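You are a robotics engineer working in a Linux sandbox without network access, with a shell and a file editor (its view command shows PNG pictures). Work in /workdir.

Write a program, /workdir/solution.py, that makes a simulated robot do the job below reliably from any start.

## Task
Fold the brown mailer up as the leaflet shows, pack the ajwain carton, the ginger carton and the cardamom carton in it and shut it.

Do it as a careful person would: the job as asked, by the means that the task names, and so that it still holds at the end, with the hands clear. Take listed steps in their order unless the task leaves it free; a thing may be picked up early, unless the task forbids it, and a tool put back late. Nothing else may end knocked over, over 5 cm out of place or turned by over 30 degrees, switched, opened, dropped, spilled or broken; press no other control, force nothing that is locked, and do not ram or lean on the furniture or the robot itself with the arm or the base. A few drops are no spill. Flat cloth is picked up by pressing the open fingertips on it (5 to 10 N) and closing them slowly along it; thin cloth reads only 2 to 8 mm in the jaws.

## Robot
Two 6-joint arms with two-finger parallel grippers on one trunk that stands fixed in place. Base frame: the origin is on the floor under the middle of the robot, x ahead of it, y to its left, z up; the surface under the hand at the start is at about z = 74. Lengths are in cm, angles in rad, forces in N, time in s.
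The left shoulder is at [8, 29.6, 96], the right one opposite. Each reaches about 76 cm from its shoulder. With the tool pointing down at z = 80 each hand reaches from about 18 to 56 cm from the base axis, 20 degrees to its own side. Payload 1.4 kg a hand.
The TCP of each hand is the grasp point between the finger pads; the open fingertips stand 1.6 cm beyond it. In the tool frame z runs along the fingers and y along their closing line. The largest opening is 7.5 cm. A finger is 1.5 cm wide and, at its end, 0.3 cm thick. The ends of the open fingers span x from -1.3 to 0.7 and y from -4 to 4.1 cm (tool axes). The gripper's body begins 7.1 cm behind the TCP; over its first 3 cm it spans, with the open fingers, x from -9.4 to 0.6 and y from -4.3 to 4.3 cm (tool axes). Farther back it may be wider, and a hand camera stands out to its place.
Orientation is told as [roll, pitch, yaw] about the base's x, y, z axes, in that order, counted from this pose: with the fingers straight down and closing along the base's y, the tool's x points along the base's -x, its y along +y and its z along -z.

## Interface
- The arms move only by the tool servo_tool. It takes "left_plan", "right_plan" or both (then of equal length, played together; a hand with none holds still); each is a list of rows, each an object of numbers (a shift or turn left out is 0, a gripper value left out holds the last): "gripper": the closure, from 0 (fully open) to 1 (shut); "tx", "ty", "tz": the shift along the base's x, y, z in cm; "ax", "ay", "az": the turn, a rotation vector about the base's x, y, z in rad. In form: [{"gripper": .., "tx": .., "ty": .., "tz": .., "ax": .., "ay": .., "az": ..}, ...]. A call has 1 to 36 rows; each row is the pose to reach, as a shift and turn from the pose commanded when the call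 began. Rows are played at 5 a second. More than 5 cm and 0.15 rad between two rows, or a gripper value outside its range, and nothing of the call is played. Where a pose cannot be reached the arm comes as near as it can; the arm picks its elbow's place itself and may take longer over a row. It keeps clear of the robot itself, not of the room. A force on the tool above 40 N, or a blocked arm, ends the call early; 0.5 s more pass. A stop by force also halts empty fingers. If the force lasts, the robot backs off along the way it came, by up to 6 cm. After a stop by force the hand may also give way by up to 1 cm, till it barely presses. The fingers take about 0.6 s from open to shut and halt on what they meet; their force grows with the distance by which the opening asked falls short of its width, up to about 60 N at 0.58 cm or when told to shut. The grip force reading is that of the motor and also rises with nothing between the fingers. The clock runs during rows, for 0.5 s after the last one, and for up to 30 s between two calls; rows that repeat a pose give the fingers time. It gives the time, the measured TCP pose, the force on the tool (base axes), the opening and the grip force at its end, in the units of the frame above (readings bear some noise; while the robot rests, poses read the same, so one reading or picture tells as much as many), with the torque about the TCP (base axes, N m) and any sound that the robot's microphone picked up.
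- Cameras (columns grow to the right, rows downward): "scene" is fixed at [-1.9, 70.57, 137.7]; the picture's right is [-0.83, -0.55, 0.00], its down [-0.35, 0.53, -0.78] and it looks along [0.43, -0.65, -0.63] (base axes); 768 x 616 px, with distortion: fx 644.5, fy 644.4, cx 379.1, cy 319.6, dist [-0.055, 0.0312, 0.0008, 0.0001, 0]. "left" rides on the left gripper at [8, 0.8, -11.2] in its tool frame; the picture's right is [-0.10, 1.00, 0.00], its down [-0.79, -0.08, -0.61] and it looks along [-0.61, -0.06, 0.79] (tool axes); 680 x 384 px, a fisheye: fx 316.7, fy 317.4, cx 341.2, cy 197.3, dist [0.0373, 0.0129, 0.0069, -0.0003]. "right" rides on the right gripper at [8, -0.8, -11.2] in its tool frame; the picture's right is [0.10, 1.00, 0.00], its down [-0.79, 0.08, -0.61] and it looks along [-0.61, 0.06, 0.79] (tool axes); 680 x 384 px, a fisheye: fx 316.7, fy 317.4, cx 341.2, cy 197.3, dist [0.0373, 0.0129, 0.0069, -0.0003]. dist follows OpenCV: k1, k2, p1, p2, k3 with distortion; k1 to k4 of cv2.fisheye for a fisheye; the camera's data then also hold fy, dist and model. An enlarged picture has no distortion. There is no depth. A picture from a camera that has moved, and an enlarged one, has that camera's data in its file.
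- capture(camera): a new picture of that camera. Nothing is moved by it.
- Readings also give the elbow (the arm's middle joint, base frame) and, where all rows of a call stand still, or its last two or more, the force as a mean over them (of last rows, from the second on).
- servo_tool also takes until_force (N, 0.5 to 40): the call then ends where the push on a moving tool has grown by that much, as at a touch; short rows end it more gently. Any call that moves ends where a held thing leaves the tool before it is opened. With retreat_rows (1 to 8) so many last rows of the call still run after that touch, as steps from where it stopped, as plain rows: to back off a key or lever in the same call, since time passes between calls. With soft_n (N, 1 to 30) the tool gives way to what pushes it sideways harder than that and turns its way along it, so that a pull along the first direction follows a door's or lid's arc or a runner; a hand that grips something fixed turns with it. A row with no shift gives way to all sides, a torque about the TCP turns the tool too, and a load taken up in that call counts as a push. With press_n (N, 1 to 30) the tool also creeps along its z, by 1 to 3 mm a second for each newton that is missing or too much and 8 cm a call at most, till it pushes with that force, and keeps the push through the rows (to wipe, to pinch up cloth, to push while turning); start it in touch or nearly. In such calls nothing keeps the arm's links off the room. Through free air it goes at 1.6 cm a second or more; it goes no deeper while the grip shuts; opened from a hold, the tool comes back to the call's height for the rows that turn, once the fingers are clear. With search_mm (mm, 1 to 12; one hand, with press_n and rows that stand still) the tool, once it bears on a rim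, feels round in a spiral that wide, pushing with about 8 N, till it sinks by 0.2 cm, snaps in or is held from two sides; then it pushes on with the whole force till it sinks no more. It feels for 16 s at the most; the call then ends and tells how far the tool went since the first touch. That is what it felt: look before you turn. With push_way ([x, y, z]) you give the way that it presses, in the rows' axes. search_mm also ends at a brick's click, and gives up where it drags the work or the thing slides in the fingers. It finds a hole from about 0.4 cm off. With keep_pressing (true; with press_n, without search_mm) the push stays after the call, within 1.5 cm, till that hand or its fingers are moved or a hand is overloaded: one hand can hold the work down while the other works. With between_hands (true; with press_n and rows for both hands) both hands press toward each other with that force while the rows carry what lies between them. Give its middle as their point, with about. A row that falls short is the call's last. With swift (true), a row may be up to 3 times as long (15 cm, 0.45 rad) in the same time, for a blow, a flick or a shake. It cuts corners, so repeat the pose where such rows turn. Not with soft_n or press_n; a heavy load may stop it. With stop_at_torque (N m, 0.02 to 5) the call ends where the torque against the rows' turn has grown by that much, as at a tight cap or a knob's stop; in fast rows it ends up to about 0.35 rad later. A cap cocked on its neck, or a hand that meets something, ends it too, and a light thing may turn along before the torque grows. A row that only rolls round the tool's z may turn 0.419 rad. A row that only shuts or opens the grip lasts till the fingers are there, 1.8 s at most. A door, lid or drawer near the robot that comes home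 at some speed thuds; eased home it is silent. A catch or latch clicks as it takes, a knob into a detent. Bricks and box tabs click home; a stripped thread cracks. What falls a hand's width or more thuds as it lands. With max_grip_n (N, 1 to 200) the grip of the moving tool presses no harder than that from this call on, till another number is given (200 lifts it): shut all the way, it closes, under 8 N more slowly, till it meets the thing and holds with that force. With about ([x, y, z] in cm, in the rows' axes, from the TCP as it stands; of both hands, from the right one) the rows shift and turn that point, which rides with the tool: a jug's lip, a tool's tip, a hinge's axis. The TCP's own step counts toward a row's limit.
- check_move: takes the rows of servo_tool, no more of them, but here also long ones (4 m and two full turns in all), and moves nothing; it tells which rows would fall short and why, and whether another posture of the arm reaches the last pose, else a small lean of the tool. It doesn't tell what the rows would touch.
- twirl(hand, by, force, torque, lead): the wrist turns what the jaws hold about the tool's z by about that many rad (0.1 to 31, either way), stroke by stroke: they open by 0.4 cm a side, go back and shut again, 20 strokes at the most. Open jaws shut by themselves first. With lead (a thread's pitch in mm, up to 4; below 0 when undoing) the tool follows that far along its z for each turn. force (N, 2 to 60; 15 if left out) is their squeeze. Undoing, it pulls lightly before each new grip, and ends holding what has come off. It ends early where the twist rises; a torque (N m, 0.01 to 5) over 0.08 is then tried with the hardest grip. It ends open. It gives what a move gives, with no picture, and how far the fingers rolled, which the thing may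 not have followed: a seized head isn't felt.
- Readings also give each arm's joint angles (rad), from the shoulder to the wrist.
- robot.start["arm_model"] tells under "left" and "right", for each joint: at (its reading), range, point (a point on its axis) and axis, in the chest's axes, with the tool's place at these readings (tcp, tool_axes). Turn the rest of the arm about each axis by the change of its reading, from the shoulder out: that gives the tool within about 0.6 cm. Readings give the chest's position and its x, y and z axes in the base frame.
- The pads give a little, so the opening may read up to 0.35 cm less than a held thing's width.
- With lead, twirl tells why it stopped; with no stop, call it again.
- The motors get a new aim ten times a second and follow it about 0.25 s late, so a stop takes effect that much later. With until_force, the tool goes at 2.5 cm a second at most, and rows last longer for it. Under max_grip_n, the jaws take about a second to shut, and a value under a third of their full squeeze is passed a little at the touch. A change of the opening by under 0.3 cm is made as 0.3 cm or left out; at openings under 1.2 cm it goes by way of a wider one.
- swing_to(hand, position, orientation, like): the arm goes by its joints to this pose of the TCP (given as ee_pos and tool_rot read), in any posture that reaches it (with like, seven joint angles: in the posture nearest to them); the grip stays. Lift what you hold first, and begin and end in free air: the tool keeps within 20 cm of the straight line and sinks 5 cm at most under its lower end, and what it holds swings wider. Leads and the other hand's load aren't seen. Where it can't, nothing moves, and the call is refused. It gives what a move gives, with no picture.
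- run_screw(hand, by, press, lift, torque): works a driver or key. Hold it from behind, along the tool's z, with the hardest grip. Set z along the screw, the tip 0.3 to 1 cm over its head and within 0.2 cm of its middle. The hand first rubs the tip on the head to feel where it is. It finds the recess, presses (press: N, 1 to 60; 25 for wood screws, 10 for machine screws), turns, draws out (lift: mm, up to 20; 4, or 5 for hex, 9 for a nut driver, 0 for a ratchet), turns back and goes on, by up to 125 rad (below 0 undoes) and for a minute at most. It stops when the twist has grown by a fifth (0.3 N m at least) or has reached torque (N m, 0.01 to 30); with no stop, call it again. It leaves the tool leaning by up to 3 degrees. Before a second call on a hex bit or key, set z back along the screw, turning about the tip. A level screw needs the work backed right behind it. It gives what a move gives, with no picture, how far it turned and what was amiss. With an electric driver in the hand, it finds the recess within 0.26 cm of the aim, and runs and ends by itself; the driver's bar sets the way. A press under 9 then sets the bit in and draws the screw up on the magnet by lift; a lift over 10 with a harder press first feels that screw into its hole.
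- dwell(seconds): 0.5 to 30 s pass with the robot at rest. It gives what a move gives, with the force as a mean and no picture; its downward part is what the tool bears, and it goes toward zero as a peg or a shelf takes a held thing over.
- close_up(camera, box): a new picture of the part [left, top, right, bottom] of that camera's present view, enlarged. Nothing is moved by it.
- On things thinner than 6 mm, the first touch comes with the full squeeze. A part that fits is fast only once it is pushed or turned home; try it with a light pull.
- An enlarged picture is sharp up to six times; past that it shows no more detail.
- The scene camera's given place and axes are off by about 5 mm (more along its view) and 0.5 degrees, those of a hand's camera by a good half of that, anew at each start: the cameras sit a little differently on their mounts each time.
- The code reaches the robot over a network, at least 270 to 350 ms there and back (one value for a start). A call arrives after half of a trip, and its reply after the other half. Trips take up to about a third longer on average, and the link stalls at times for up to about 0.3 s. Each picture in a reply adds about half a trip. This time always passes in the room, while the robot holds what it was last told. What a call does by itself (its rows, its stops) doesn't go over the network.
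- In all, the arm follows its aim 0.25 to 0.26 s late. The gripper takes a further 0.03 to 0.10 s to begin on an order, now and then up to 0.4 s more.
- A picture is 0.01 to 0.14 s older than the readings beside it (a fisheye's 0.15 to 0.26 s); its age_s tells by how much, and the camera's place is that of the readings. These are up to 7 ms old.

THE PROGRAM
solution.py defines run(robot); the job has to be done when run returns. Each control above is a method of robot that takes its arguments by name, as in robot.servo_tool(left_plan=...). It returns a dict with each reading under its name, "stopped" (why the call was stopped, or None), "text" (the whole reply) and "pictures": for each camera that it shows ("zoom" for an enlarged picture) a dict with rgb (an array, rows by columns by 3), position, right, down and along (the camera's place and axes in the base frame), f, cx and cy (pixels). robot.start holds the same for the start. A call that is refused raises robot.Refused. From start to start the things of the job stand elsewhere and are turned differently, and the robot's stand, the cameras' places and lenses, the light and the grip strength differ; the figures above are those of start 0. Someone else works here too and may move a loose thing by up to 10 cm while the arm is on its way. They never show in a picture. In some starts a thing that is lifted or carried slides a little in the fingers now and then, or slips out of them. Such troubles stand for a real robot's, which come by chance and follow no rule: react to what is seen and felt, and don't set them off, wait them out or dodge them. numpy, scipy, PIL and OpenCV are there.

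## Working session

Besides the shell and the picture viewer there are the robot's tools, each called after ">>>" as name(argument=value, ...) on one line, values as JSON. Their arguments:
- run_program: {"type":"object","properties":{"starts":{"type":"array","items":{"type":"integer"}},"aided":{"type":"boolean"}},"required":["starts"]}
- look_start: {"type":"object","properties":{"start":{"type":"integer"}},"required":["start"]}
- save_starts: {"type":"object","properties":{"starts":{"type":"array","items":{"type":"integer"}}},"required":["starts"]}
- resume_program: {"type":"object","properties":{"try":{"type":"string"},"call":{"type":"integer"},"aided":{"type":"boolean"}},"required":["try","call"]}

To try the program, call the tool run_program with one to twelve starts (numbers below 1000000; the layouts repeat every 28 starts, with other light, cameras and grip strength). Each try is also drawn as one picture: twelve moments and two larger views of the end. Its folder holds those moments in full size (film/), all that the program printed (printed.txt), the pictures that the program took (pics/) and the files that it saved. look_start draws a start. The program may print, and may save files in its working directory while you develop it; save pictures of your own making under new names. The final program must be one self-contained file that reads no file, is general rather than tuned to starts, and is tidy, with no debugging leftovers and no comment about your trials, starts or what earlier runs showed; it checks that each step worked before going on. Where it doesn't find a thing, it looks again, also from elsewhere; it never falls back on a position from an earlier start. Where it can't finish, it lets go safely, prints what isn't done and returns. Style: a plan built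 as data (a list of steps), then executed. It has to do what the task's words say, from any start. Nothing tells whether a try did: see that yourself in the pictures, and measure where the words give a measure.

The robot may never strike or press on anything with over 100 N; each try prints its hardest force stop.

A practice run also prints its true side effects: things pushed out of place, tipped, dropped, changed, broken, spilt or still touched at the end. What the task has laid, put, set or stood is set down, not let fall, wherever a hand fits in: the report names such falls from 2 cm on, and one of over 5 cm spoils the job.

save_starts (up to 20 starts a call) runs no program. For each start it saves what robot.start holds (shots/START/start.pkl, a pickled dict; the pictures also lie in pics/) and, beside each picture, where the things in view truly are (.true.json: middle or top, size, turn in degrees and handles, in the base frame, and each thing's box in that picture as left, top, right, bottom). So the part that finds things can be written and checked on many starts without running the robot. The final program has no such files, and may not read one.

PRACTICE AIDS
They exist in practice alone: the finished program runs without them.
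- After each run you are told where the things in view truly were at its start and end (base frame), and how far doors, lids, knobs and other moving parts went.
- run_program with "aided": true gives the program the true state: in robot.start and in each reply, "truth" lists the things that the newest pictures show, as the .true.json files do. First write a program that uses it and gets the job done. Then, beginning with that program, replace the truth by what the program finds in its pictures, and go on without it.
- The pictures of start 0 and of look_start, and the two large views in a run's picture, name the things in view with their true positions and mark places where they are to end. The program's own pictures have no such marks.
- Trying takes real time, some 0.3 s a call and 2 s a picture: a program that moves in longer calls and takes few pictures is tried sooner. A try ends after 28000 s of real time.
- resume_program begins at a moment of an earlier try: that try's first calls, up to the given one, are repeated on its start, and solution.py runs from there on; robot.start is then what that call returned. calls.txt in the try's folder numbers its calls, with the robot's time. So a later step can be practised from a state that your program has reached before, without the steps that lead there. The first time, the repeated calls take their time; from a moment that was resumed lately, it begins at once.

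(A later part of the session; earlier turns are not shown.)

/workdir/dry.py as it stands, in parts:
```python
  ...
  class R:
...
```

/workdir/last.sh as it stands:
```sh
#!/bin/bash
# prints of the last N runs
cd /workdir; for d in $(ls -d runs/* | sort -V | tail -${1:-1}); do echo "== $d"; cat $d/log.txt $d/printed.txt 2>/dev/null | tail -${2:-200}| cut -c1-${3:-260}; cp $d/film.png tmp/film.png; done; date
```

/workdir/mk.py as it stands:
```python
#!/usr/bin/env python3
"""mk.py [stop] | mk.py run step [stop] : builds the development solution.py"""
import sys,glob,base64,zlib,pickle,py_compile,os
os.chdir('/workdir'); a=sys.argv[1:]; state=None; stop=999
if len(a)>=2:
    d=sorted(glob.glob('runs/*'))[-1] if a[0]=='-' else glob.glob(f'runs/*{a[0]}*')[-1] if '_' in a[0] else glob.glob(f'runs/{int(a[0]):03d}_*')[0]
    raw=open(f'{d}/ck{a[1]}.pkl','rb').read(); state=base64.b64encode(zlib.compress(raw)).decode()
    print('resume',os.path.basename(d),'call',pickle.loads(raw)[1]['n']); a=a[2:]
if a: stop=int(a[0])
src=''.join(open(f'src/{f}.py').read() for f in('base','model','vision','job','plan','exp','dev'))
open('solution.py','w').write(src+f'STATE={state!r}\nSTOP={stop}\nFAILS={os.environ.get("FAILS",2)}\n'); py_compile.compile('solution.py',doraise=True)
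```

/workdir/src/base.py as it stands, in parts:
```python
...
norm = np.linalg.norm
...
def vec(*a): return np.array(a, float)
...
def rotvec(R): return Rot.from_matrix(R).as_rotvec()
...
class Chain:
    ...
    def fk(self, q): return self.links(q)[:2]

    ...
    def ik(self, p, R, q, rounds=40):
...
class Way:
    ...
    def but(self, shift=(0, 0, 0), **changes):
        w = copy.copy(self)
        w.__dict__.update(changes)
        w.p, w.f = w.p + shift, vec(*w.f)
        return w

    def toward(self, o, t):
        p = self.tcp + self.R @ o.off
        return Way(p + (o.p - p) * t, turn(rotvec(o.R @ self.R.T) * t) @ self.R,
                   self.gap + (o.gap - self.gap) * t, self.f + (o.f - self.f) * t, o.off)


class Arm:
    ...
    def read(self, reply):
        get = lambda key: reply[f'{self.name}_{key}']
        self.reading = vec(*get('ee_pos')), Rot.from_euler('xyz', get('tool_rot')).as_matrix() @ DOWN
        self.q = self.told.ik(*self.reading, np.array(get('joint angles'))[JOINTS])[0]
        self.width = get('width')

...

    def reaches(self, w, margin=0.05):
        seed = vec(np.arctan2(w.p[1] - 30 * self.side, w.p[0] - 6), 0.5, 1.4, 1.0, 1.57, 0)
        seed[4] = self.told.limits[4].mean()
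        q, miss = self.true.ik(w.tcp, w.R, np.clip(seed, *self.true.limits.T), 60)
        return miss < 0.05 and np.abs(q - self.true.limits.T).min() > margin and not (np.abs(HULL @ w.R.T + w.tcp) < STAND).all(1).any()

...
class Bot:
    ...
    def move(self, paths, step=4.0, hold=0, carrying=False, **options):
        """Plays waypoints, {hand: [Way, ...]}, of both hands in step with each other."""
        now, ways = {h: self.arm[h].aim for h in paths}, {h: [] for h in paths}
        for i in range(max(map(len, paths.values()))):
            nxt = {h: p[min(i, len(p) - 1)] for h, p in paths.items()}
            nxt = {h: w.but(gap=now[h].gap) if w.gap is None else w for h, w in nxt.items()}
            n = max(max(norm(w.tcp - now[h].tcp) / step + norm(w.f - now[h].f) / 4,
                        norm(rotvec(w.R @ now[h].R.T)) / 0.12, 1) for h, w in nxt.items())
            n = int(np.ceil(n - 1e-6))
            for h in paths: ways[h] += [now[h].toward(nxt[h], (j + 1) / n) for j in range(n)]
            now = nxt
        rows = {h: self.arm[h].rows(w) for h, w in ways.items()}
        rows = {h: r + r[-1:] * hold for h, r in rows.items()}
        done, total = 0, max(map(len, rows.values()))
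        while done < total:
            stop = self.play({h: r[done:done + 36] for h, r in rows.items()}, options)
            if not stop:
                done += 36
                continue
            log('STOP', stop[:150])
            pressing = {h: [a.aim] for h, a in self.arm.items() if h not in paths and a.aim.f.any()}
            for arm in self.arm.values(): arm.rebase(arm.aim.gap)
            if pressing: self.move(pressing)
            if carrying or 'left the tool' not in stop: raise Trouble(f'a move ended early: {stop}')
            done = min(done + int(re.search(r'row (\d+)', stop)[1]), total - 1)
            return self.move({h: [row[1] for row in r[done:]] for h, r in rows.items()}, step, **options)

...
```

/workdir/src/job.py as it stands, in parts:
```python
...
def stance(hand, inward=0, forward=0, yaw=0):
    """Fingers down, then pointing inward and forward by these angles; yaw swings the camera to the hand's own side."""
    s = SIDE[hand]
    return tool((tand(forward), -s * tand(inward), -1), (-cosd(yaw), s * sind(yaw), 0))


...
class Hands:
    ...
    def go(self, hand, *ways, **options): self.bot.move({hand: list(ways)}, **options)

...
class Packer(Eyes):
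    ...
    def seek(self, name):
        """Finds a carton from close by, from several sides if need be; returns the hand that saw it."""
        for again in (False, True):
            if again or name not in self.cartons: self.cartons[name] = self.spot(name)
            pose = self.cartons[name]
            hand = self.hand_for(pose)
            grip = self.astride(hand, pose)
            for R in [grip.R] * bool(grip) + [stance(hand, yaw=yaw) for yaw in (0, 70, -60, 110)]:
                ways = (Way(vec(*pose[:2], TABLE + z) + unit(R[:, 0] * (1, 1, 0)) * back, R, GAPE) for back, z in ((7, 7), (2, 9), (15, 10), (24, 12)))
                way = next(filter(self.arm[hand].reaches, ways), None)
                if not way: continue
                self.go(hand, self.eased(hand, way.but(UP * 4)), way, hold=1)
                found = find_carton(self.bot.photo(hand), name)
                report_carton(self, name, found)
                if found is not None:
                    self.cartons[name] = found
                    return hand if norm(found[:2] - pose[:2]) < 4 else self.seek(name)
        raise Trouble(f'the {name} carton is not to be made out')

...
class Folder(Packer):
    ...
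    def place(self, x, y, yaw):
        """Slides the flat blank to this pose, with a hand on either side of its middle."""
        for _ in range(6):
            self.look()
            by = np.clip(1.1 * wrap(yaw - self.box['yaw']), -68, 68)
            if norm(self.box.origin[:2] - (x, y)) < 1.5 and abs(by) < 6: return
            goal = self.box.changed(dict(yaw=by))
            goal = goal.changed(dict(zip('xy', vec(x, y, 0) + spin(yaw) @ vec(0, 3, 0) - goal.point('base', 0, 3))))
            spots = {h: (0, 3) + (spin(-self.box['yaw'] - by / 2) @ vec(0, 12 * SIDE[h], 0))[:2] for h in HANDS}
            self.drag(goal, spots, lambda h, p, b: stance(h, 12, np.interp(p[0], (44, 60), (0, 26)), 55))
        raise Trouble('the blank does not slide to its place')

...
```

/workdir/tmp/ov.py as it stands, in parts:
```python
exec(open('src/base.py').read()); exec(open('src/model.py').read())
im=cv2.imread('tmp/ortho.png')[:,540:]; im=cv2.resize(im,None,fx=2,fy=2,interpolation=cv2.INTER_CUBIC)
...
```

```bash
cd /workdir && python3 - <<'E'
def edit(p,*pairs):
    s=open(p).read()
    for a,b in pairs:
        assert s.count(a)>=1,(a,s.count(a)); s=s.replace(a,b)
    open(p,'w').write(s)
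open('tmp/ed.py','w').write('''def edit(p,*pairs):
    p='/workdir/src/'+p+'.py'; s=open(p).read()
    for a,b in pairs:
        assert s.count(a)==1,(a,s.count(a)); s=s.replace(a,b)
    open(p,'w').write(s)
''')
edit('src/base.py',('''    def reaches(self, w, margin=0.05):
        seed = vec(np.arctan2(w.p[1] - 30 * self.side, w.p[0] - 6), 0.5, 1.4, 1.0, 1.57, 0)
        seed[4] = self.told.limits[4].mean()
        q, miss = self.true.ik(w.tcp, w.R, np.clip(seed, *self.true.limits.T), 60)
        return''','''    def solve(self, w):
        seed = vec(np.arctan2(w.p[1] - 30 * self.side, w.p[0] - 6), 0.5, 1.4, 1.0, self.told.limits[4].mean(), 0)
        return self.true.ik(w.tcp, w.R, np.clip(seed, *self.true.limits.T), 60)

    def halfway(self, a, b):
        """The waypoint between two others, turned the way round that the wrist can go."""
        return a.toward(b, 0.5).but(R=self.true.fk((self.solve(a)[0] + self.solve(b)[0]) / 2)[1])

    def reaches(self, w, margin=0.05):
        q, miss = self.solve(w)
        return'''),
('''            n = max(max(norm(w.tcp - now[h].tcp) / step + norm(w.f - now[h].f) / 4,
                        norm(rotvec(w.R @ now[h].R.T)) / 0.12, 1) for h, w in nxt.items())
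            n = int(np.ceil(n - 1e-6))
            for h in paths: ways[h] += [now[h].toward(nxt[h], (j + 1) / n) for j in range(n)]
            now = nxt
''','''            wide = any(now[h].angle(w) > 2.0 for h, w in nxt.items())
            for stage in [{h: self.arm[h].halfway(now[h], w) for h, w in nxt.items()}, nxt] if wide else [nxt]:
                n = max(max(norm(w.tcp - now[h].tcp) / step + norm(w.f - now[h].f) / 4, now[h].angle(w) / 0.12, 1) for h, w in stage.items())
                n = int(np.ceil(n - 1e-6))
                for h in paths: ways[h] += [now[h].toward(stage[h], (j + 1) / n) for j in range(n)]
                now = stage
'''),
('''    def toward(self, o, t):''','''    def angle(self, o): return norm(rotvec(o.R @ self.R.T))

    def toward(self, o, t):'''))
edit('src/job.py',("for R in [grip.R] * bool(grip) + [stance","for R in ([grip.R] if grip else []) + [stance"),
("stance(h, 12, np.interp(p[0], (44, 60), (0, 26)), 55))","stance(h, 12, np.interp(p[0], (22, 30, 44, 60), (-14, 0, 0, 26)), 55))"))
E
cat > dryall.sh <<'E'
#!/bin/bash
cd /workdir; ./dry.py $(seq 0 13) > tmp/d1.txt 2>&1 & ./dry.py $(seq 14 27) > tmp/d2.txt 2>&1; wait; cat tmp/d1.txt tmp/d2.txt | grep -v "('23', 'right') (0.01" | grep -v -E "last 24 [0-9]+s( [a-z]{3}\[[ 0-9-]*\])* $" | cut -c1-170
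E
chmod +x dryall.sh; ./mk.py && ./dry.py 6 7 20 21 27
```

```text
6 last 24 857s ajw[38 46] gin[50 46] car[ 38 -46] 
    ('3', 'right', 'stand') (-1.1, array([ 23., -44.,  79.])) 
    ('4', 'left', 'stand') (-1.2, array([24.,  3., 74.])) 
    ('23', 'right') (0.01, 4, array([ 46., -15.,  96.]))
7 last 24 864s draw ajwain ajw[48 46] gin[36 46] draw cardamom car[ 38 -46] 
    ('23', 'right') (0.01, 4, array([ 46., -15.,  96.]))
20 last 24 845s gin[54 46] draw cardamom car[ 54 -43] 
    ('8', 'right', 'stand') (-0.7, array([ 32., -19.,  75.])) 
    ('23', 'right') (0.01, 4, array([ 46., -15.,  96.]))
21 last 24 821s ajw[38 46] gin[50 46] draw cardamom 
    ('1', 'left', 'stand') (-0.8, array([20., 12., 79.])) 
    ('2', 'left', 'stand') (-0.8, array([24., 37., 79.])) 
    ('23', 'right') (0.01, 4, array([ 46., -15.,  96.]))
27 last 24 850s ajw[46 46] gin[36 43] car[ 36 -46] 
    ('23', 'right') (0.01, 4, array([ 46., -15.,  96.]))
```

>>> run_program(starts=[23,0,5,21], aided=true)

```text
start 23: the program ran to its end; ended at 384 s after 181 calls; force stops 0; side effects: none; picture: runs/086_start23/film.png
truly, at the start (base frame, cm): brown mailer middle [43.7, -6.1, 74.1], turned -81.0 degrees; ajwain carton middle [53.4, 18.2, 74.8], turned 136.0 degrees; brown mailer inside top [44.1, -6.0, 74.3], turned -81.0 degrees; ginger carton middle [44.7, 37.7, 74.8], turned 56.0 degrees; cardamom carton middle [42.5, -41.9, 74.8], turned -119.0 degrees; brown mailer left front ear middle [32.7, 4.3, 74.1], turned to -0.0 degrees (shut 90.0, open 0.0); brown mailer left inner wall middle [40.3, 15.1, 74.1], turned to 0.0 degrees (shut 90.0, open 0.0); brown mailer left wall top middle [40.9, 11.2, 74.1], turned to 0.0 degrees (shut 90.0, open 0.0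); brown mailer left outer wall middle [41.6, 7.3, 74.1], turned to -0.0 degrees (shut 90.0, open 0.0); brown mailer front wall middle [34.6, -7.6, 74.1], turned to 0.0 degrees (shut 90.0, open 0.0); brown mailer right front ear middle [36.6, -19.4, 74.1], turned to -0.0 degrees (shut 90.0, open 0.0); brown mailer right outer wall middle [45.9, -19.4, 74.1], turned to -0.0 degrees (shut 90.0, open 0.0); brown mailer left back ear middle [50.8, 7.3, 74.1], turned to 0.0 degrees (shut 90.0, open 0.0); brown mailer right wall top middle [46.6, -23.3, 74.1], turned to 0.0 degrees (shut 90.0, open 0.0); brown mailer right inner wall middle [47.2, -27.2, 74.1], turned to 0.0 degrees (shut 90.0, open 0.0); brown mailer back wall middle [52.9, -4.6, 74.1], turned to -0.0 degrees (shut 90.0, open 0.0)
truly, at the end (base frame, cm): brown mailer middle [41.5, -6.9, 74.1], turned -21.0 degrees; brown mailer inside top [41.6, -6.5, 74.3], turned -21.0 degrees; ginger carton middle [50.4, 45.3, 74.8], turned 0.0 degrees; cardamom carton middle [42.5, -41.9, 74.8], turned -119.0 degrees; brown mailer lid middle [44.7, 1.6, 86.5], turned to -0.5 degrees (shut 90.0, open 0.0); brown mailer front wall middle [39.4, -12.3, 77.8], turned to 87.5 degrees (shut 90.0, open 0.0); brown mailer left lid wing middle [34.0, 5.6, 86.4], turned to 0.1 degrees (shut 90.0, open 0.0); brown mailer back wall middle [43.8, -0.7, 77.7], turned to 74.9 degrees (shut 90.0, open 0.0); brown mailer tuck flap middle [45.2, 3.0, 95.1], turned to 14.0 degrees (shut 90.0, open 0.0); brown mailer left front ear middle [28.0, -8.6, 77.6], turned to -13.3 degrees (shut 90.0, open 0.0); brown mailer left back ear middle [32.6, 3.6, 77.5], turned to -1.1 degrees (shut 90.0, open 0.0); brown mailer left outer wall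 middle [28.8, -2.1, 74.2], turned to 0.0 degrees (shut 90.0, open 0.0); brown mailer right lid wing middle [55.3, -2.5, 86.4], turned to 0.1 degrees (shut 90.0, open 0.0); brown mailer left wall top middle [25.1, -0.6, 74.2], turned to 0.0 degrees (shut 90.0, open 0.0); brown mailer right front ear middle [50.3, -17.1, 77.6], turned to -13.3 degrees (shut 90.0, open 0.0); brown mailer right back ear middle [55.0, -5.0, 77.5], turned to -1.1 degrees (shut 90.0, open 0.0)
truly, parts that move: brown mailer left front ear turns from 90 (shut) to 0 (open) degrees: -0 at the start, -27.9 to -0 on the way, -13.3 at the end; brown mailer left inner wall turns from 90 (shut) to 0 (open) degrees: 0 at the start, 0 to 0 on the way, -0 at the end; brown mailer left wall top turns from 90 (shut) to 0 (open) degrees: 0 at the start, 0 to 0 on the way, 0 at the end; brown mailer left outer wall turns from 90 (shut) to 0 (open) degrees: -0 at the start, -0 to 0.1 on the way, 0 at the end; brown mailer front wall turns from 90 (shut) to 0 (open) degrees: 0 at the start, 0 to 147 on the way, 87.5 at the end; brown mailer right front ear turns from 90 (shut) to 0 (open) degrees: -0 at the start, -27.9 to -0 on the way, -13.3 at the end; brown mailer right outer wall turns from 90 (shut) to 0 (open) degrees: -0 at the start, -0 to 0.1 on the way, 0 at the end; brown mailer left back ear turns from 90 (shut) to 0 (open) degrees: 0 at the start, -9.5 to 0 on the way, -1.1 at the end

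start 0: the program ran to its end; ended at 87 s after 57 calls; force stops 0; side effects: none; picture: runs/086_start0/film.png
truly, at the start (base frame, cm): brown mailer middle [43.7, 1.6, 74.1], turned -68.0 degrees; ajwain carton middle [25.9, 29.6, 74.8], turned 24.0 degrees; brown mailer inside top [44.1, 1.7, 74.3], turned -68.0 degrees; ginger carton middle [31.0, 40.2, 74.8], turned -130.0 degrees; cardamom carton middle [35.0, -31.8, 74.8], turned 28.0 degrees; brown mailer left inner wall middle [35.6, 21.4, 74.1], turned to 0.0 degrees (shut 90.0, open 0.0); brown mailer left wall top middle [37.1, 17.8, 74.1], turned to 0.0 degrees (shut 90.0, open 0.0); brown mailer left outer wall middle [38.6, 14.1, 74.1], turned to -0.0 degrees (shut 90.0, open 0.0); brown mailer left front ear middle [30.7, 9.2, 74.1], turned to -0.0 degrees (shut 90.0, open 0.0); brown mailer left back ear middle [47.6, 16.2, 74.1], turned to 0.0 degrees (shut 90.0, open 0.0); brown mailer left lid wing middle [56.4, 19.1, 74.1], turned to 0.0 degrees (shut 90.0, open 0.0); brown mailer front wall middle [35.2, -1.9, 74.1], turned to 0.0 degrees (shut 90.0, open 0.0); brown mailer right front ear middle [39.8, -13.0, 74.1], turned to -0.0 degrees (shut 90.0, open 0.0); brown mailer back wall middle [52.4, 5.1, 74.1], turned to -0.0 degrees (shut 90.0, open 0.0); brown mailer right inner wall middle [51.9, -18.2, 74.1], turned to 0.0 degrees (shut 90.0, open 0.0); brown mailer right wall top middle [50.4, -14.6, 74.1], turned to 0.0 degrees (shut 90.0, open 0.0)
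truly, at the end (base frame, cm): brown mailer middle [43.7, 1.6, 74.1], turned -68.0 degrees; ajwain carton middle [25.9, 29.6, 74.8], turned 24.0 degrees; brown mailer inside top [44.1, 1.7, 74.3], turned -68.0 degrees; ginger carton middle [31.0, 40.2, 74.8], turned -130.0 degrees; cardamom carton middle [35.0, -31.8, 74.8], turned 28.0 degrees; brown mailer left inner wall middle [35.6, 21.4, 74.1], turned to 0.0 degrees (shut 90.0, open 0.0); brown mailer left wall top middle [37.1, 17.8, 74.1], turned to 0.0 degrees (shut 90.0, open 0.0); brown mailer left front ear middle [30.7, 9.2, 74.1], turned to -0.0 degrees (shut 90.0, open 0.0); brown mailer right inner wall middle [51.9, -18.2, 74.1], turned to 0.0 degrees (shut 90.0, open 0.0); brown mailer right front ear middle [39.8, -13.0, 74.1], turned to -0.0 degrees (shut 90.0, open 0.0); brown mailer right wall top middle [50.4, -14.6, 74.1], turned to 0.0 degrees (shut 90.0, open 0.0); brown mailer left outer wall middle [38.6, 14.1, 74.1], turned to -0.0 degrees (shut 90.0, open 0.0); brown mailer right outer wall middle [48.9, -10.9, 74.1], turned to -0.0 degrees (shut 90.0, open 0.0); brown mailer right back ear middle [56.8, -6.0, 74.1], turned to -0.0 degrees (shut 90.0, open 0.0); brown mailer front wall middle [35.2, -1.9, 74.1], turned to 0.0 degrees (shut 90.0, open 0.0); brown mailer left back ear middle [47.6, 16.2, 74.1], turned to 0.0 degrees (shut 90.0, open 0.0)
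truly, parts that move: brown mailer left inner wall turns from 90 (shut) to 0 (open) degrees: 0 at the start, 0 to 0 on the way, 0 at the end; brown mailer left wall top turns from 90 (shut) to 0 (open) degrees: 0 at the start, 0 to 0 on the way, 0 at the end; brown mailer left outer wall turns from 90 (shut) to 0 (open) degrees: -0 at the start, -0 to -0 on the way, -0 at the end; brown mailer left front ear turns from 90 (shut) to 0 (open) degrees: -0 at the start, -0 to -0 on the way, -0 at the end; brown mailer left back ear turns from 90 (shut) to 0 (open) degrees: 0 at the start, 0 to 0 on the way, 0 at the end; brown mailer left lid wing turns from 90 (shut) to 0 (open) degrees: 0 at the start, 0 to 0 on the way, 0 at the end; brown mailer front wall turns from 90 (shut) to 0 (open) degrees: 0 at the start, 0 to 0 on the way, 0 at the end; brown mailer right front ear turns from 90 (shut) to 0 (open) degrees: -0 at the start, -0 to -0 on the way, -0 at the end

start 5: the program ran to its end; ended at 427 s after 201 calls; force stops 0; side effects: none; picture: runs/086_start5/film.png
truly, at the start (base frame, cm): brown mailer middle [40.6, 1.7, 74.1], turned -111.0 degrees; ajwain carton middle [35.4, 27.9, 74.8], turned 58.0 degrees; brown mailer inside top [41.0, 1.6, 74.3], turned -111.0 degrees; ginger carton middle [48.4, 36.1, 74.8], turned 94.0 degrees; cardamom carton middle [43.6, -29.1, 74.8], turned -123.0 degrees; brown mailer left front ear middle [36.5, 16.2, 74.1], turned to -0.0 degrees (shut 90.0, open 0.0); brown mailer left wall top middle [47.0, 18.0, 74.1], turned to 0.0 degrees (shut 90.0, open 0.0); brown mailer left outer wall middle [45.5, 14.3, 74.1], turned to -0.0 degrees (shut 90.0, open 0.0); brown mailer left inner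 wall middle [48.4, 21.6, 74.1], turned to 0.0 degrees (shut 90.0, open 0.0); brown mailer front wall middle [32.0, 5.1, 74.1], turned to -0.0 degrees (shut 90.0, open 0.0); brown mailer left back ear middle [53.5, 9.6, 74.1], turned to 0.0 degrees (shut 90.0, open 0.0); brown mailer right inner wall middle [32.8, -18.2, 74.1], turned to 0.0 degrees (shut 90.0, open 0.0); brown mailer right front ear middle [27.7, -6.2, 74.1], turned to -0.0 degrees (shut 90.0, open 0.0); brown mailer back wall middle [49.3, -1.7, 74.1], turned to -0.0 degrees (shut 90.0, open 0.0); brown mailer right wall top middle [34.3, -14.6, 74.1], turned to 0.0 degrees (shut 90.0, open 0.0); brown mailer right outer wall middle [35.7, -10.9, 74.1], turned to -0.0 degrees (shut 90.0, open 0.0)
truly, at the end (base frame, cm): brown mailer middle [41.1, 7.7, 74.1], turned -156.0 degrees; ajwain carton middle [39.0, 45.6, 74.8], turned 0.0 degrees; brown mailer inside top [41.2, 7.3, 74.3], turned -156.0 degrees; ginger carton middle [50.6, 45.5, 74.8], turned 0.0 degrees; brown mailer lid middle [44.6, -0.2, 86.6], turned to -0.5 degrees (shut 90.0, open 0.0); brown mailer right lid wing middle [34.2, -4.9, 86.5], turned to 0.1 degrees (shut 90.0, open 0.0); brown mailer front wall middle [38.7, 13.0, 77.8], turned to 87.1 degrees (shut 90.0, open 0.0); brown mailer tuck flap middle [45.2, -1.5, 95.2], turned to 11.8 degrees (shut 90.0, open 0.0); brown mailer back wall middle [43.7, 1.8, 77.7], turned to 76.7 degrees (shut 90.0, open 0.0); brown mailer right front ear middle [27.5, 8.6, 77.6], turned to -12.8 degrees (shut 90.0, open 0.0); brown mailer right back ear middle [32.8, -3.2, 77.6], turned to -1.2 degrees (shut 90.0, open 0.0); brown mailer right outer wall middle [28.7, 2.2, 74.2], turned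 to 0.0 degrees (shut 90.0, open 0.0); brown mailer left lid wing middle [55.0, 4.5, 86.5], turned to 0.1 degrees (shut 90.0, open 0.0); brown mailer right wall top middle [25.1, 0.5, 74.2], turned to 0.0 degrees (shut 90.0, open 0.0); brown mailer left front ear middle [49.4, 18.4, 77.6], turned to -12.8 degrees (shut 90.0, open 0.0); brown mailer left back ear middle [54.7, 6.7, 77.6], turned to -1.2 degrees (shut 90.0, open 0.0)
truly, parts that move: brown mailer left front ear turns from 90 (shut) to 0 (open) degrees: -0 at the start, -27.3 to -0 on the way, -12.8 at the end; brown mailer left wall top turns from 90 (shut) to 0 (open) degrees: 0 at the start, 0 to 0 on the way, 0 at the end; brown mailer left outer wall turns from 90 (shut) to 0 (open) degrees: -0 at the start, -0 to 0.1 on the way, -0 at the end; brown mailer left inner wall turns from 90 (shut) to 0 (open) degrees: 0 at the start, 0 to 0 on the way, 0 at the end; brown mailer front wall turns from 90 (shut) to 0 (open) degrees: -0 at the start, -0 to 146.4 on the way, 87.1 at the end; brown mailer left back ear turns from 90 (shut) to 0 (open) degrees: 0 at the start, -8.9 to 0.1 on the way, -1.2 at the end; brown mailer right inner wall turns from 90 (shut) to 0 (open) degrees: 0 at the start, 0 to 0 on the way, 0 at the end; brown mailer right front ear turns from 90 (shut) to 0 (open) degrees: -0 at the start, -27.3 to -0 on the way, -12.8 at the end

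start 21: the program ran to its end; ended at 74 s after 47 calls; force stops 0; side effects: none; picture: runs/086_start21/film.png
truly, at the start (base frame, cm): brown mailer middle [44.2, -9.6, 74.1], turned -24.0 degrees; ajwain carton middle [23.2, 13.3, 74.8], turned 24.0 degrees; brown mailer inside top [44.4, -9.2, 74.3], turned -24.0 degrees; ginger carton middle [25.4, 33.5, 74.8], turned -61.0 degrees; cardamom carton middle [22.4, -41.4, 74.8], turned -121.0 degrees; brown mailer front wall middle [40.4, -18.0, 74.1], turned to 0.0 degrees (shut 90.0, open 0.0); brown mailer left inner wall middle [24.7, -0.8, 74.1], turned to 0.0 degrees (shut 90.0, open 0.0); brown mailer left wall top middle [28.2, -2.4, 74.1], turned to 0.0 degrees (shut 90.0, open 0.0); brown mailer left front ear middle [29.5, -13.0, 74.1], turned to -0.0 degrees (shut 90.0, open 0.0); brown mailer left outer wall middle [31.9, -4.1, 74.1], turned to -0.0 degrees (shut 90.0, open 0.0); brown mailer left back ear middle [37.0, 3.7, 74.1], turned to 0.0 degrees (shut 90.0, open 0.0); brown mailer left lid wing middle [41.3, 11.9, 74.1], turned to 0.0 degrees (shut 90.0, open 0.0); brown mailer right front ear middle [51.4, -22.8, 74.1], turned to -0.0 degrees (shut 90.0, open 0.0); brown mailer back wall middle [48.0, -1.1, 74.1], turned to -0.0 degrees (shut 90.0, open 0.0); brown mailer right outer wall middle [56.5, -15.1, 74.1], turned to -0.0 degrees (shut 90.0, open 0.0); brown mailer right wall top middle [60.2, -16.7, 74.1], turned to 0.0 degrees (shut 90.0, open 0.0)
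truly, at the end (base frame, cm): brown mailer middle [44.2, -9.6, 74.1], turned -24.0 degrees; ajwain carton middle [23.2, 13.3, 74.8], turned 24.0 degrees; brown mailer inside top [44.4, -9.2, 74.3], turned -24.0 degrees; ginger carton middle [25.4, 33.5, 74.8], turned -61.0 degrees; cardamom carton middle [22.4, -41.4, 74.8], turned -121.0 degrees; brown mailer left inner wall middle [24.7, -0.8, 74.1], turned to 0.0 degrees (shut 90.0, open 0.0); brown mailer left wall top middle [28.2, -2.4, 74.1], turned to 0.0 degrees (shut 90.0, open 0.0); brown mailer left outer wall middle [31.9, -4.1, 74.1], turned to -0.0 degrees (shut 90.0, open 0.0); brown mailer left back ear middle [37.0, 3.7, 74.1], turned to 0.0 degrees (shut 90.0, open 0.0); brown mailer left lid wing middle [41.3, 11.9, 74.1], turned to 0.0 degrees (shut 90.0, open 0.0); brown mailer left front ear middle [29.5, -13.0, 74.1], turned to -0.0 degrees (shut 90.0, open 0.0); brown mailer front wall middle [40.4, -18.0, 74.1], turned to 0.0 degrees (shut 90.0, open 0.0); brown mailer right front ear middle [51.4, -22.8, 74.1], turned to -0.0 degrees (shut 90.0, open 0.0); brown mailer back wall middle [48.0, -1.1, 74.1], turned to -0.0 degrees (shut 90.0, open 0.0); brown mailer lid middle [51.7, 7.3, 74.1], turned to -0.0 degrees (shut 90.0, open 0.0); brown mailer right outer wall middle [56.5, -15.1, 74.1], turned to -0.0 degrees (shut 90.0, open 0.0)
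truly, parts that move: brown mailer front wall turns from 90 (shut) to 0 (open) degrees: 0 at the start, 0 to 0 on the way, 0 at the end; brown mailer left inner wall turns from 90 (shut) to 0 (open) degrees: 0 at the start, 0 to 0 on the way, 0 at the end; brown mailer left wall top turns from 90 (shut) to 0 (open) degrees: 0 at the start, 0 to 0 on the way, 0 at the end; brown mailer left front ear turns from 90 (shut) to 0 (open) degrees: -0 at the start, -0 to -0 on the way, -0 at the end; brown mailer left outer wall turns from 90 (shut) to 0 (open) degrees: -0 at the start, -0 to -0 on the way, -0 at the end; brown mailer left back ear turns from 90 (shut) to 0 (open) degrees: 0 at the start, 0 to 0 on the way, 0 at the end; brown mailer left lid wing turns from 90 (shut) to 0 (open) degrees: 0 at the start, 0 to 0 on the way, 0 at the end; brown mailer right front ear turns from 90 (shut) to 0 (open) degrees: -0 at the start, -0 to -0 on the way, -0 at the end
```

```bash
cd /workdir && ./last.sh 4 60 200
```

```text
== runs/086_start0
[0] find the blank call 0 t=0
  survey 66.0 27.0 [27584.  1981.]
  calib [ 2  3  4  4  1  2  2  3  3  3 20  3  2  1  3]
  end M0.0,0.0 y0
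[1] set the ajwain carton aside call 37 t=51
  saw ajwain [24.2 29.8 24.6] err -0.5,0.1,0
TROUBLE a move fell short: ["left hand out of reach, approached as far as the arm can: row 7 (row 7: the arm would meet the robot's body; short by 3.4 cm and 0.017 rad)"]
  fail |l -32.5,-13.5,10.4 e0.0,0.0,0.0 P0,0,0
TROUBLE a move fell short: ["left hand out of reach, approached as far as the arm can: row 8 (row 8: the arm would meet the robot's body; short by 1.2 cm and 0.0 rad)"]
  fail |l -32.6,-13.2,7.8 e0.0,0.0,0.0 P0,0,0
TROUBLE a move fell short: ["left hand out of reach, approached as far as the arm can: row 7 (row 7: the arm would meet the robot's body; short by 0.4 cm and 0.017 rad)"]
  fail |l -32.6,-13.4,11.3 e0.0,0.0,0.0 P0,0,0
== runs/086_start5
  saw ajwain [34.5 27.8 57.8] err -0.5,-0.1,-0
  saw ajwain [34.5 27.9 58. ] err -0.5,-0.1,0
  squeezed 5.11 |l -22.3,-14.9,0.3 e0,-0.2,-0.2 P0,-0,2
  in jaws [ 0.   0.2 57.6] 4.93
  put |l -40.4,-18.1,0.3 e0.4,-0.3,-0.3 P-0,0,0
  saw ajwain [38.1 46.  -0.4] err -0.5,0.4,-0
  end
[2] set the ginger carton aside call 60 t=94
  saw ginger [ 47.8  36.2 -85.8] err -0.2,0.1,0
  saw ginger [ 47.8  36.  -85.8] err -0.2,-0.1,0
  squeezed 4.95 |l -34.7,-5.2,0.4 e0.0,0.0,-0.1 P0,-0,0
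  in jaws [ -0.1   0.2 -85.8] 4.75
  put |l -44.7,-7.1,0.4 e0.2,-0.2,0.0 P-0,0,-1
  saw ginger [49.9 46.   0. ] err -0.4,0.5,0
  end
[3] set the cardamom carton aside call 82 t=136
  saw cardamom [ 43.1 -29.4  57. ] err 0.1,-0.4,0
  saw cardamom [ 43.1 -29.2  57.2] err 0.1,-0.2,0
  squeezed 4.45 |r 27.9,13.9,0.3 e0.1,-0.1,-0.2 P-0,-0,1
  in jaws [ 0.1 -0.  57.4] 4.45
  put |r 45.4,14.9,0.3 e0.0,-0.4,-0.3 P-0,-0,1
  saw cardamom [ 37.6 -45.9   0. ] err -0.2,-0.3,0
  end
[4] lay the blank across the table call 105 t=172
  look1 40.2,1.8,-111 leak0.2 err 0.1,0.1,0.1
  look2 40.4,6.6,-154 leak0.5 err 0.1,0,0.9
  look3 40.6,6.8,-156 leak0.5 err 0.1,0,1.0
  end M0.1,0 y-1
[5] lift the edge of the front wall call 120 t=200
  squeezed 6.95 M0.0,-0.1 y-1 |l 4.1,-6.5,0.3 e0.1,0.2,0.0 P-0,-1,-20 |r 3.0,4.7,0.9 e0,-0.1,0.5 P-1,-0,-23
  prised F=36
  look4 40.7,6.8,-156 leak0.4 err 0.1,-0.1,1.0
  end M0.1,-0.2 y-1 F=14
[6] lift the edge of the tuck flap call 135 t=237
  squeezed 6.62 M0.1,-0.1 y-1 |l -1.9,-0.8,0.4 e0.1,0.1,0.0 P0,-1,-22 |r 1.8,24.2,0.6 e-0.2,-0.1,0.3 P0,0,-21
  prised Tk=35 |r 1.8,23.8,0.7 e-0.2,-0.1,0.5 P-0,0,-20
  look5 40.7,6.7,-156 leak0.3 err 0.1,-0.1,0.9
  end M0.0,-0.2 y-1 Tk=14
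[7] raise the back wall call 150 t=275
  under |l -1.8,-0.8,0.5 e0.2,0.0,0.1 P0,-0,-23 |r 1.9,29.4,0.7 e-0.1,-0.1,0.4 P-1,-3,-2
  short 1.8 M-0.4,-0.9 y0 B=137 Lid=-8 Tk=16 lbe=-4 rbe=-4 |l -2.3,-1.4,0.5 e-0.3,-0.6,0.1 P1,5,-27 |r 2.2,1.4,4.0 e0.2,0.4,-0.1 P-1,-9,-10
  short 0.6 B=139 Lid=-10 lbe=-7 rbe=-7
  held lbe=-9 rbe=-9
  look6 40.6,7.6,-156 leak0.1 err -0.1,-0.2,0.5 B:84/80 Lid:-7/-0
  end M-0.2,-0.1 y-0 B=80 Lid=-0 Tk=12 lbe=-1 rbe=-1
[8] raise the front wall call 168 t=334
  under B=77 |l 2.8,-11.8,0.3 e-0.2,0.1,0 P1,2,-1 |r -3.0,2.4,0.8 e0,-0.1,0.4 P-0,-0,-23
  short 0.5 F=144 lfe=-17 rfe=-17 |l 2.8,-1.3,3.9 e-0.2,-0.3,-0.2 P1,9,-10
  held F=146 lfe=-27 rfe=-27
  look7 40.8,7.8,-156 leak0.2 err 0.2,0.0,0.2 B:80/77 Lid:-6/-0 lfe:0/-13 rfe:0/-13
  end M0.2,0 y-0 F=87 lfe=-13 rfe=-13
[9] turn the box to face the robot call 183 t=387
TROUBLE a move fell short: ['right hand out of reach, approached as far as the arm can: row 20 (row 20: the arm would meet the other arm; short by 2.5 cm and 0.087 rad)']
  fail |r 3.9,-0.5,13.2 e0.0,0.0,0.0 P0,0,0
  look8 40.7,7.7,-156 leak0.1 err 0.0,0,0.4 lfe:0/-13 rfe:0/-13
TROUBLE a move fell short: ['right hand out of reach, approached as far as the arm can: row 19 (row 19: the arm would meet the other arm; short by 2.7 cm and 0.017 rad)']
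  fail M0.0,0 y-0 |r 6.2,-0.4,14.1 e0.0,0.0,0.0 P0,0,0
  look9 40.7,7.7,-156 leak0.1 err 0.0,-0.1,0.3 lfe:0/-13 rfe:0/-13
TROUBLE a move fell short: ['right hand out of reach, approached as far as the arm can: row 20 (row 20: the arm would meet the other arm; short by 3.0 cm and 0.122 rad)']
  fail M0.0,-0.1 y-0 |r 4.0,-0.2,12.9 e0.0,0.0,0.0 P0,0,0
== runs/086_start21
[0] find the blank call 0 t=0
  survey -3.0 19.0 [6064.  785.]
  calib [2 4 3 3 1 2 2 2 4 2 2 2 2 2]
  end M0.0,0.0 y0
[1] set the ajwain carton aside call 35 t=48
TROUBLE a move fell short: ["left hand out of reach, approached as far as the arm can: row 10 (row 10: the arm would meet the robot's body; short by 1.6 cm and 0.052 rad)"]
  fail |l -31.4,7.3,11.5 e0.0,0.0,0.0 P0,0,0
TROUBLE a move fell short: ["left hand out of reach, approached as far as the arm can: row 7 (row 7: the arm would meet the robot's body; short by 2.2 cm and 0.07 rad)"]
  fail |l -31.5,7.7,11.3 e0.0,0.0,0.0 P0,0,0
TROUBLE a move fell short: ["left hand out of reach, approached as far as the arm can: row 7 (row 7: the arm would meet the robot's body; short by 1.4 cm and 0.052 rad)"]
  fail |l -31.4,7.0,11.5 e0.0,0.0,0.0 P0,0,0
== runs/086_start23
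[0] find the blank call 0 t=0
  survey 243.0 -52.0 [16420.  1163.]
  calib [3 6 1 1 2 4 2 3 2 3 1 2 2 2]
  end M0.0,0.0 y0
[1] set the ajwain carton aside call 35 t=49
  saw ajwain [ 52.6  18.5 -44.2] err -0.3,0.3,-1
  saw ajwain [ 52.7  18.6 -44.2] err -0.2,0.3,-1
  squeezed 4.92 |l -22.8,13.3,0.6 e0.0,0.1,0.1 P0,0,-0
  in jaws [  0.2  -0.2 -44.6] 4.92
  put |l -55.3,3.4,0.7 e0.1,-0.4,-0.1 P-0,0,-1
  saw ajwain [37.9 49.   0.4] err -0.1,0.7,0
  end
[2] set the ginger carton aside call 67 t=101
  saw ginger [44.2 38.  56.5] err 0.1,0.4,0
  saw ginger [44.2 37.9 56.1] err 0.1,0.3,-0
  squeezed 4.72 |l -43.2,7.8,0.3 e0.1,-0.2,-0.2 P-0,0,1
  in jaws [ 0.1 -0.  56.9] 4.72
  put |l -50.1,14.6,0.3 e0.1,-0.4,0 P-0,1,-1
  saw ginger [49.8 45.8  0.4] err 0,0.5,0
  end
[3] set the cardamom carton aside call 90 t=140
  saw cardamom [ 42.1 -42.3  60.8] err -0.2,-0.4,-1
  end
[4] lay the blank across the table call 93 t=146
  look1 43.3,-6.1,-81 leak1.2 err 0,0.1,-0.1
  look2 41.0,-6.5,-21 leak1.1 err 0.0,0.1,-0.4
  end M0.0,-0.1 y0
[5] lift the edge of the front wall call 102 t=162
  squeezed 6.96 |l -3.1,4.8,0.5 e-0.1,0,0.1 P0,-0,-23 |r -3.9,-6.5,0.3 e0.1,0.2,0.0 P0,-1,-19
  prised F=36 |r -4.2,-6.1,0.7 e-0.2,-0.2,0.2 P0,0,-21
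  look3 41.2,-6.4,-21 leak1.0 err 0.2,0.2,-0.4
  end M-0.1,-0.3 y0 F=14
[6] lift the edge of the tuck flap call 117 t=199
  squeezed 6.7 |l -1.9,24.1,0.2 e0.1,-0.2,-0.1 P-0,0,-19 |r 1.9,-0.9,0.5 e-0.1,0,0.1 P-0,0,-23
  prised Tk=35 |l -1.9,23.7,0.4 e0.1,-0.1,0.1 P0,0,-20
  look4 41.2,-6.4,-21 leak0.7 err 0.2,0.3,-0.2
  end M0,-0.3 y0 Tk=12
[7] raise the back wall call 131 t=234
  under Tk=14 |l -2.2,29.5,0.2 e-0.2,0,-0.1 P-1,-3,-1
  short 0.9 M0.2,-0.5 y0 B=138 Lid=-10 Tk=16 lbe=-6 rbe=-6 |l -2.2,1.0,4.2 e-0.2,0.0,0.1 P1,-8,-10
  held B=140 Lid=-11 lbe=-10 rbe=-10
  look5 41.1,-6.7,-21 leak0.4 err 0.0,0.3,-0.1 B:84/80 Lid:-7/-0
  end M0.1,-0.2 y0 B=80 Lid=-0 Tk=12 lbe=-1 rbe=-1
[8] raise the front wall call 148 t=290
  under F=15 B=75 |l 3.3,2.3,0.4 e0.3,-0.3,0.0 P0,-0,-24 |r -3.0,-11.8,0.3 e0,0.1,0 P-0,1,0
  short 0.5 F=144 lfe=-17 rfe=-17 |r -3.0,-1.2,3.9 e0.0,-0.3,-0.1 P-0,8,-10
  held F=147 lfe=-28 rfe=-28
  look6 41.3,-6.9,-20 leak0.6 err 0.2,0.0,0.3 B:79/75 Lid:-7/-0 Tk:10/14 lfe:0/-13 rfe:0/-13
  end M-0.2,-0.1 y-0 F=88 Tk=14 lfe=-13 rfe=-13
[9] turn the box to face the robot call 163 t=343
TROUBLE a move fell short: ['left hand out of reach, approached as far as the arm can: row 21 (row 21: the arm would meet the other arm; short by 2.0 cm and 0.087 rad)']
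  fail |l -3.9,-1.1,12.9 e0.0,0.0,0.0 P0,0,0
  look7 41.2,-7.0,-21 leak0.6 err 0.1,0,-0.0 Lid:-5/-0 Tk:10/14 lfe:0/-13 rfe:0/-13
TROUBLE a move fell short: ['left hand out of reach, approached as far as the arm can: row 21 (row 21: the arm would meet the other arm; short by 2.0 cm and 0.087 rad)']
  fail M-0.1,0 y0
  look8 41.3,-6.9,-20 leak0.5 err 0.1,0.1,0.2 Tk:10/14 lfe:0/-13 rfe:0/-13
TROUBLE a move fell short: ['left hand out of reach, approached as far as the arm can: row 21 (row 21: the arm would meet the other arm; short by 2.1 cm and 0.087 rad)']
  fail M-0.1,-0.1 y-0 |l -4.0,-0.9,12.4 e0.0,0.0,0.0 P0,0,0
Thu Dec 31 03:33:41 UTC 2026
```

```bash
cd /workdir && grep -rl check_move --include=*.py . | head; grep -rh -A3 "check_move" runs/*/calls.txt 2>/dev/null | head -8 | cut -c1-400; grep -rh "would meet\|all rows\|can be reached" runs/0[0-3]*/printed.txt runs/0[0-3]*/log.txt 2>/dev/null | sort | uniq | head -12 | cut -c1-420
```

```text
FAIL Trouble("a move ended early: ['right hand out of reach, approached as far as the arm can: row 1 (row 1: the arm would meet the other arm; short by 0.7 cm and 0.0 rad)']")
STOP None [('left hand out of reach, approached as far as the arm can', "row 1 (row 1: the arm would meet the robot's body; short by 0.3 cm and 0.0 rad)")]
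STOP None [('left hand out of reach, approached as far as the arm can', "row 1 (row 1: the arm would meet the robot's body; short by 0.9 cm and 0.0 rad)")]
STOP None [('left hand out of reach, approached as far as the arm can', "row 20 (row 20: the arm would meet the robot's body; short by 1.4 cm and 0.0 rad)")]
STOP None [('left hand out of reach, approached as far as the arm can', "row 4 (row 4: the arm would meet the robot's body; short by 0.4 cm and 0.0 rad)")]
STOP None [('left hand out of reach, approached as far as the arm can', "row 5 (row 5: the arm would meet the robot's body; short by 1.3 cm and 0.0 rad)")]
STOP None [('left hand out of reach, approached as far as the arm can', 'row 1 (row 1: the arm would meet the other arm; short by 0.3 cm and 0.0 rad)')]
STOP None [('left hand out of reach, approached as far as the arm can', 'row 1 (row 1: the arm would meet the other arm; short by 0.4 cm and 0.0 rad)')]
STOP None [('left hand out of reach, approached as far as the arm can', 'row 1 (row 1: the arm would meet the other arm; short by 1.1 cm and 0.035 rad)')]
STOP None [('left hand out of reach, approached as far as the arm can', 'row 1 (row 1: the arm would meet the other arm; short by 1.2 cm and 0.035 rad)')]
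STOP None [('left hand out of reach, approached as far as the arm can', 'row 1 (row 1: the arm would meet the other arm; short by 1.4 cm and 0.017 rad)')]
STOP None [('left hand out of reach, approached as far as the arm can', 'row 1 (row 1: the arm would meet the other arm; short by 1.5 cm and 0.035 rad)')]
```

View /workdir/runs/086_start21/film.png

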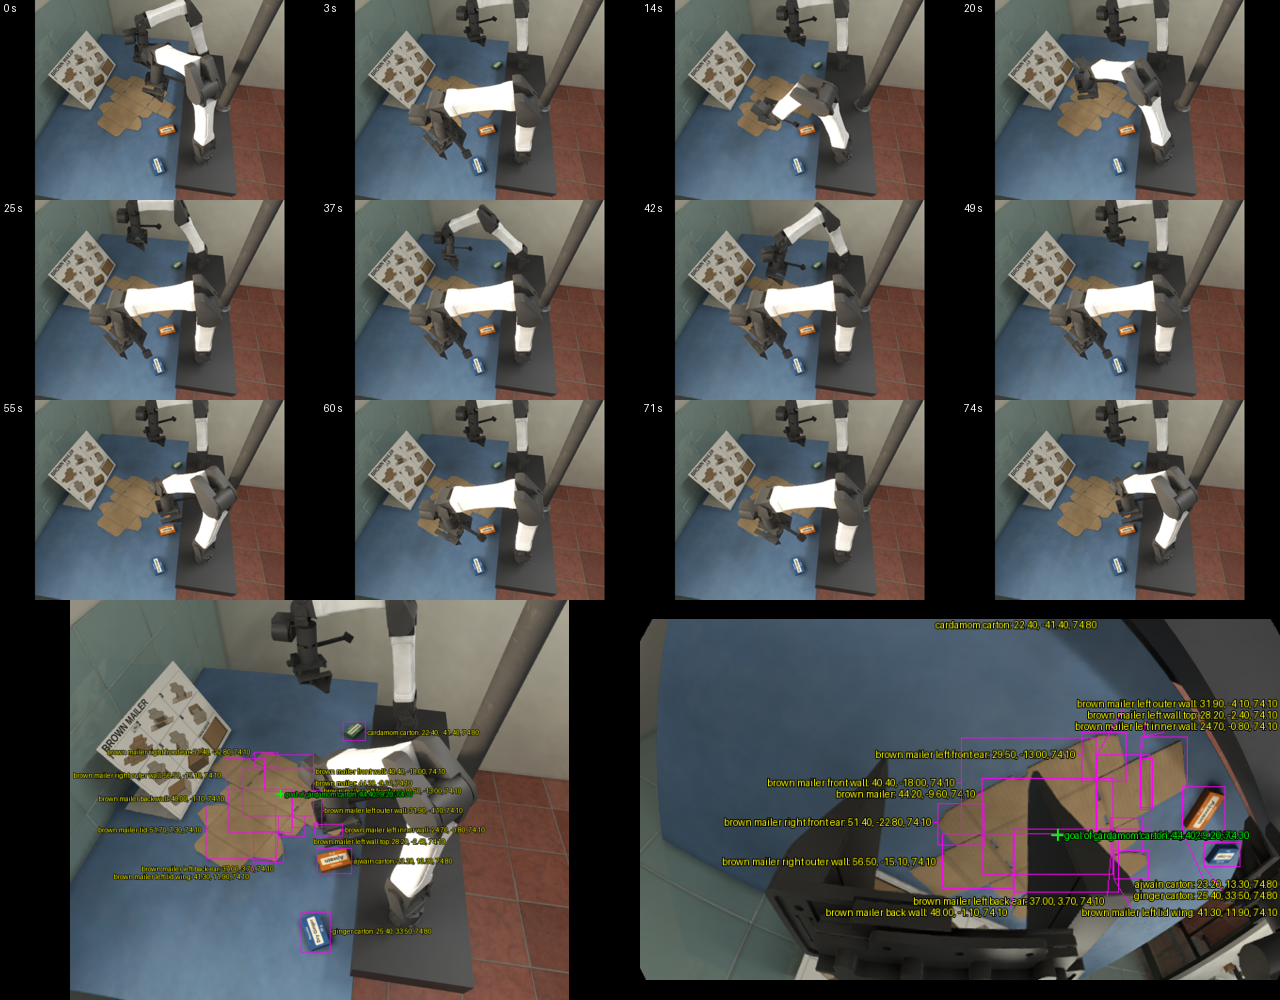

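```bash
cd /workdir && cat > solution.py <<'E'
def run(robot):
    for plan in ([dict(tx=-5)], [dict(tx=-5,tz=-10),dict(tx=-14,tz=-20),dict(tx=5,tz=-10)], [dict(tx=50)], [dict(az=2.9)]):
        r=robot.check_move(left_plan=plan)
        print({k:v for k,v in r.items() if k not in('pictures','truth')})
E
```

```text
(no output)
```

>>> run_program(starts=[0], aided=true)

```text
start 0: the program ran to its end; ended at 1 s after 4 calls; force stops 0; side effects: none; picture: runs/087_start0/film.png
truly, at the start (base frame, cm): brown mailer middle [43.7, 1.6, 74.1], turned -68.0 degrees; ajwain carton middle [25.9, 29.6, 74.8], turned 24.0 degrees; brown mailer inside top [44.1, 1.7, 74.3], turned -68.0 degrees; ginger carton middle [31.0, 40.2, 74.8], turned -130.0 degrees; cardamom carton middle [35.0, -31.8, 74.8], turned 28.0 degrees; brown mailer left inner wall middle [35.6, 21.4, 74.1], turned to 0.0 degrees (shut 90.0, open 0.0); brown mailer left wall top middle [37.1, 17.8, 74.1], turned to 0.0 degrees (shut 90.0, open 0.0); brown mailer left outer wall middle [38.6, 14.1, 74.1], turned to -0.0 degrees (shut 90.0, open 0.0); brown mailer left front ear middle [30.7, 9.2, 74.1], turned to -0.0 degrees (shut 90.0, open 0.0); brown mailer left back ear middle [47.6, 16.2, 74.1], turned to 0.0 degrees (shut 90.0, open 0.0); brown mailer left lid wing middle [56.4, 19.1, 74.1], turned to 0.0 degrees (shut 90.0, open 0.0); brown mailer front wall middle [35.2, -1.9, 74.1], turned to 0.0 degrees (shut 90.0, open 0.0); brown mailer right front ear middle [39.8, -13.0, 74.1], turned to -0.0 degrees (shut 90.0, open 0.0); brown mailer back wall middle [52.4, 5.1, 74.1], turned to -0.0 degrees (shut 90.0, open 0.0); brown mailer right inner wall middle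 [51.9, -18.2, 74.1], turned to 0.0 degrees (shut 90.0, open 0.0); brown mailer right wall top middle [50.4, -14.6, 74.1], turned to 0.0 degrees (shut 90.0, open 0.0)
truly, at the end (base frame, cm): brown mailer middle [43.7, 1.6, 74.1], turned -68.0 degrees; ajwain carton middle [25.9, 29.6, 74.8], turned 24.0 degrees; brown mailer inside top [44.1, 1.7, 74.3], turned -68.0 degrees; ginger carton middle [31.0, 40.2, 74.8], turned -130.0 degrees; cardamom carton middle [35.0, -31.8, 74.8], turned 28.0 degrees; brown mailer left inner wall middle [35.6, 21.4, 74.1], turned to 0.0 degrees (shut 90.0, open 0.0); brown mailer left wall top middle [37.1, 17.8, 74.1], turned to 0.0 degrees (shut 90.0, open 0.0); brown mailer left outer wall middle [38.6, 14.1, 74.1], turned to -0.0 degrees (shut 90.0, open 0.0); brown mailer left front ear middle [30.7, 9.2, 74.1], turned to -0.0 degrees (shut 90.0, open 0.0); brown mailer left back ear middle [47.6, 16.2, 74.1], turned to 0.0 degrees (shut 90.0, open 0.0); brown mailer left lid wing middle [56.4, 19.1, 74.1], turned to 0.0 degrees (shut 90.0, open 0.0); brown mailer front wall middle [35.2, -1.9, 74.1], turned to 0.0 degrees (shut 90.0, open 0.0); brown mailer right front ear middle [39.8, -13.0, 74.1], turned to -0.0 degrees (shut 90.0, open 0.0); brown mailer back wall middle [52.4, 5.1, 74.1], turned to -0.0 degrees (shut 90.0, open 0.0); brown mailer right inner wall middle [51.9, -18.2, 74.1], turned to 0.0 degrees (shut 90.0, open 0.0); brown mailer right wall top middle [50.4, -14.6, 74.1], turned to 0.0 degrees (shut 90.0, open 0.0)
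truly, parts that move: brown mailer left inner wall turns from 90 (shut) to 0 (open) degrees: 0 at the start, 0 to 0 on the way, 0 at the end; brown mailer left wall top turns from 90 (shut) to 0 (open) degrees: 0 at the start, 0 to 0 on the way, 0 at the end; brown mailer left outer wall turns from 90 (shut) to 0 (open) degrees: -0 at the start, -0 to -0 on the way, -0 at the end; brown mailer left front ear turns from 90 (shut) to 0 (open) degrees: -0 at the start, -0 to -0 on the way, -0 at the end; brown mailer left back ear turns from 90 (shut) to 0 (open) degrees: 0 at the start, 0 to 0 on the way, 0 at the end; brown mailer left lid wing turns from 90 (shut) to 0 (open) degrees: 0 at the start, 0 to 0 on the way, 0 at the end; brown mailer front wall turns from 90 (shut) to 0 (open) degrees: 0 at the start, 0 to 0 on the way, 0 at the end; brown mailer right front ear turns from 90 (shut) to 0 (open) degrees: -0 at the start, -0 to -0 on the way, -0 at the end
{'stopped': None, 'text': 'every row is in reach', 'every row is in reach': ''}
{'stopped': None, 'text': "left hand would fall short: row 2, 3 (row 2: the arm would meet the robot's body; short by 6.5 cm and 0.0 rad; another posture of the arm reaches the last pose)", 'left hand would fall short': "row 2, 3 (row 2: the arm would meet the robot's body; short by 6.5 cm and 0.0 rad; another posture of the arm reaches the last pose)"}
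{'stopped': None, 'text': 'left hand would fall short: row 1 (row 1: joint 4 at its end (1 is at the shoulder); short by 42.8 cm and 0.0 rad; no clear posture reaches the last pose from here)', 'left hand would fall short': 'row 1 (row 1: joint 4 at its end (1 is at the shoulder); short by 42.8 cm and 0.0 rad; no clear posture reaches the last pose from here)'}
{'stopped': None, 'text': 'left hand would fall short: row 1 (row 1: joint 6 at its end (1 is at the shoulder); short by 0.2 cm and 0.89 rad; no clear posture reaches the last pose from here)', 'left hand would fall short': 'row 1 (row 1: joint 6 at its end (1 is at the shoulder); short by 0.2 cm and 0.89 rad; no clear posture reaches the last pose from here)'}
```

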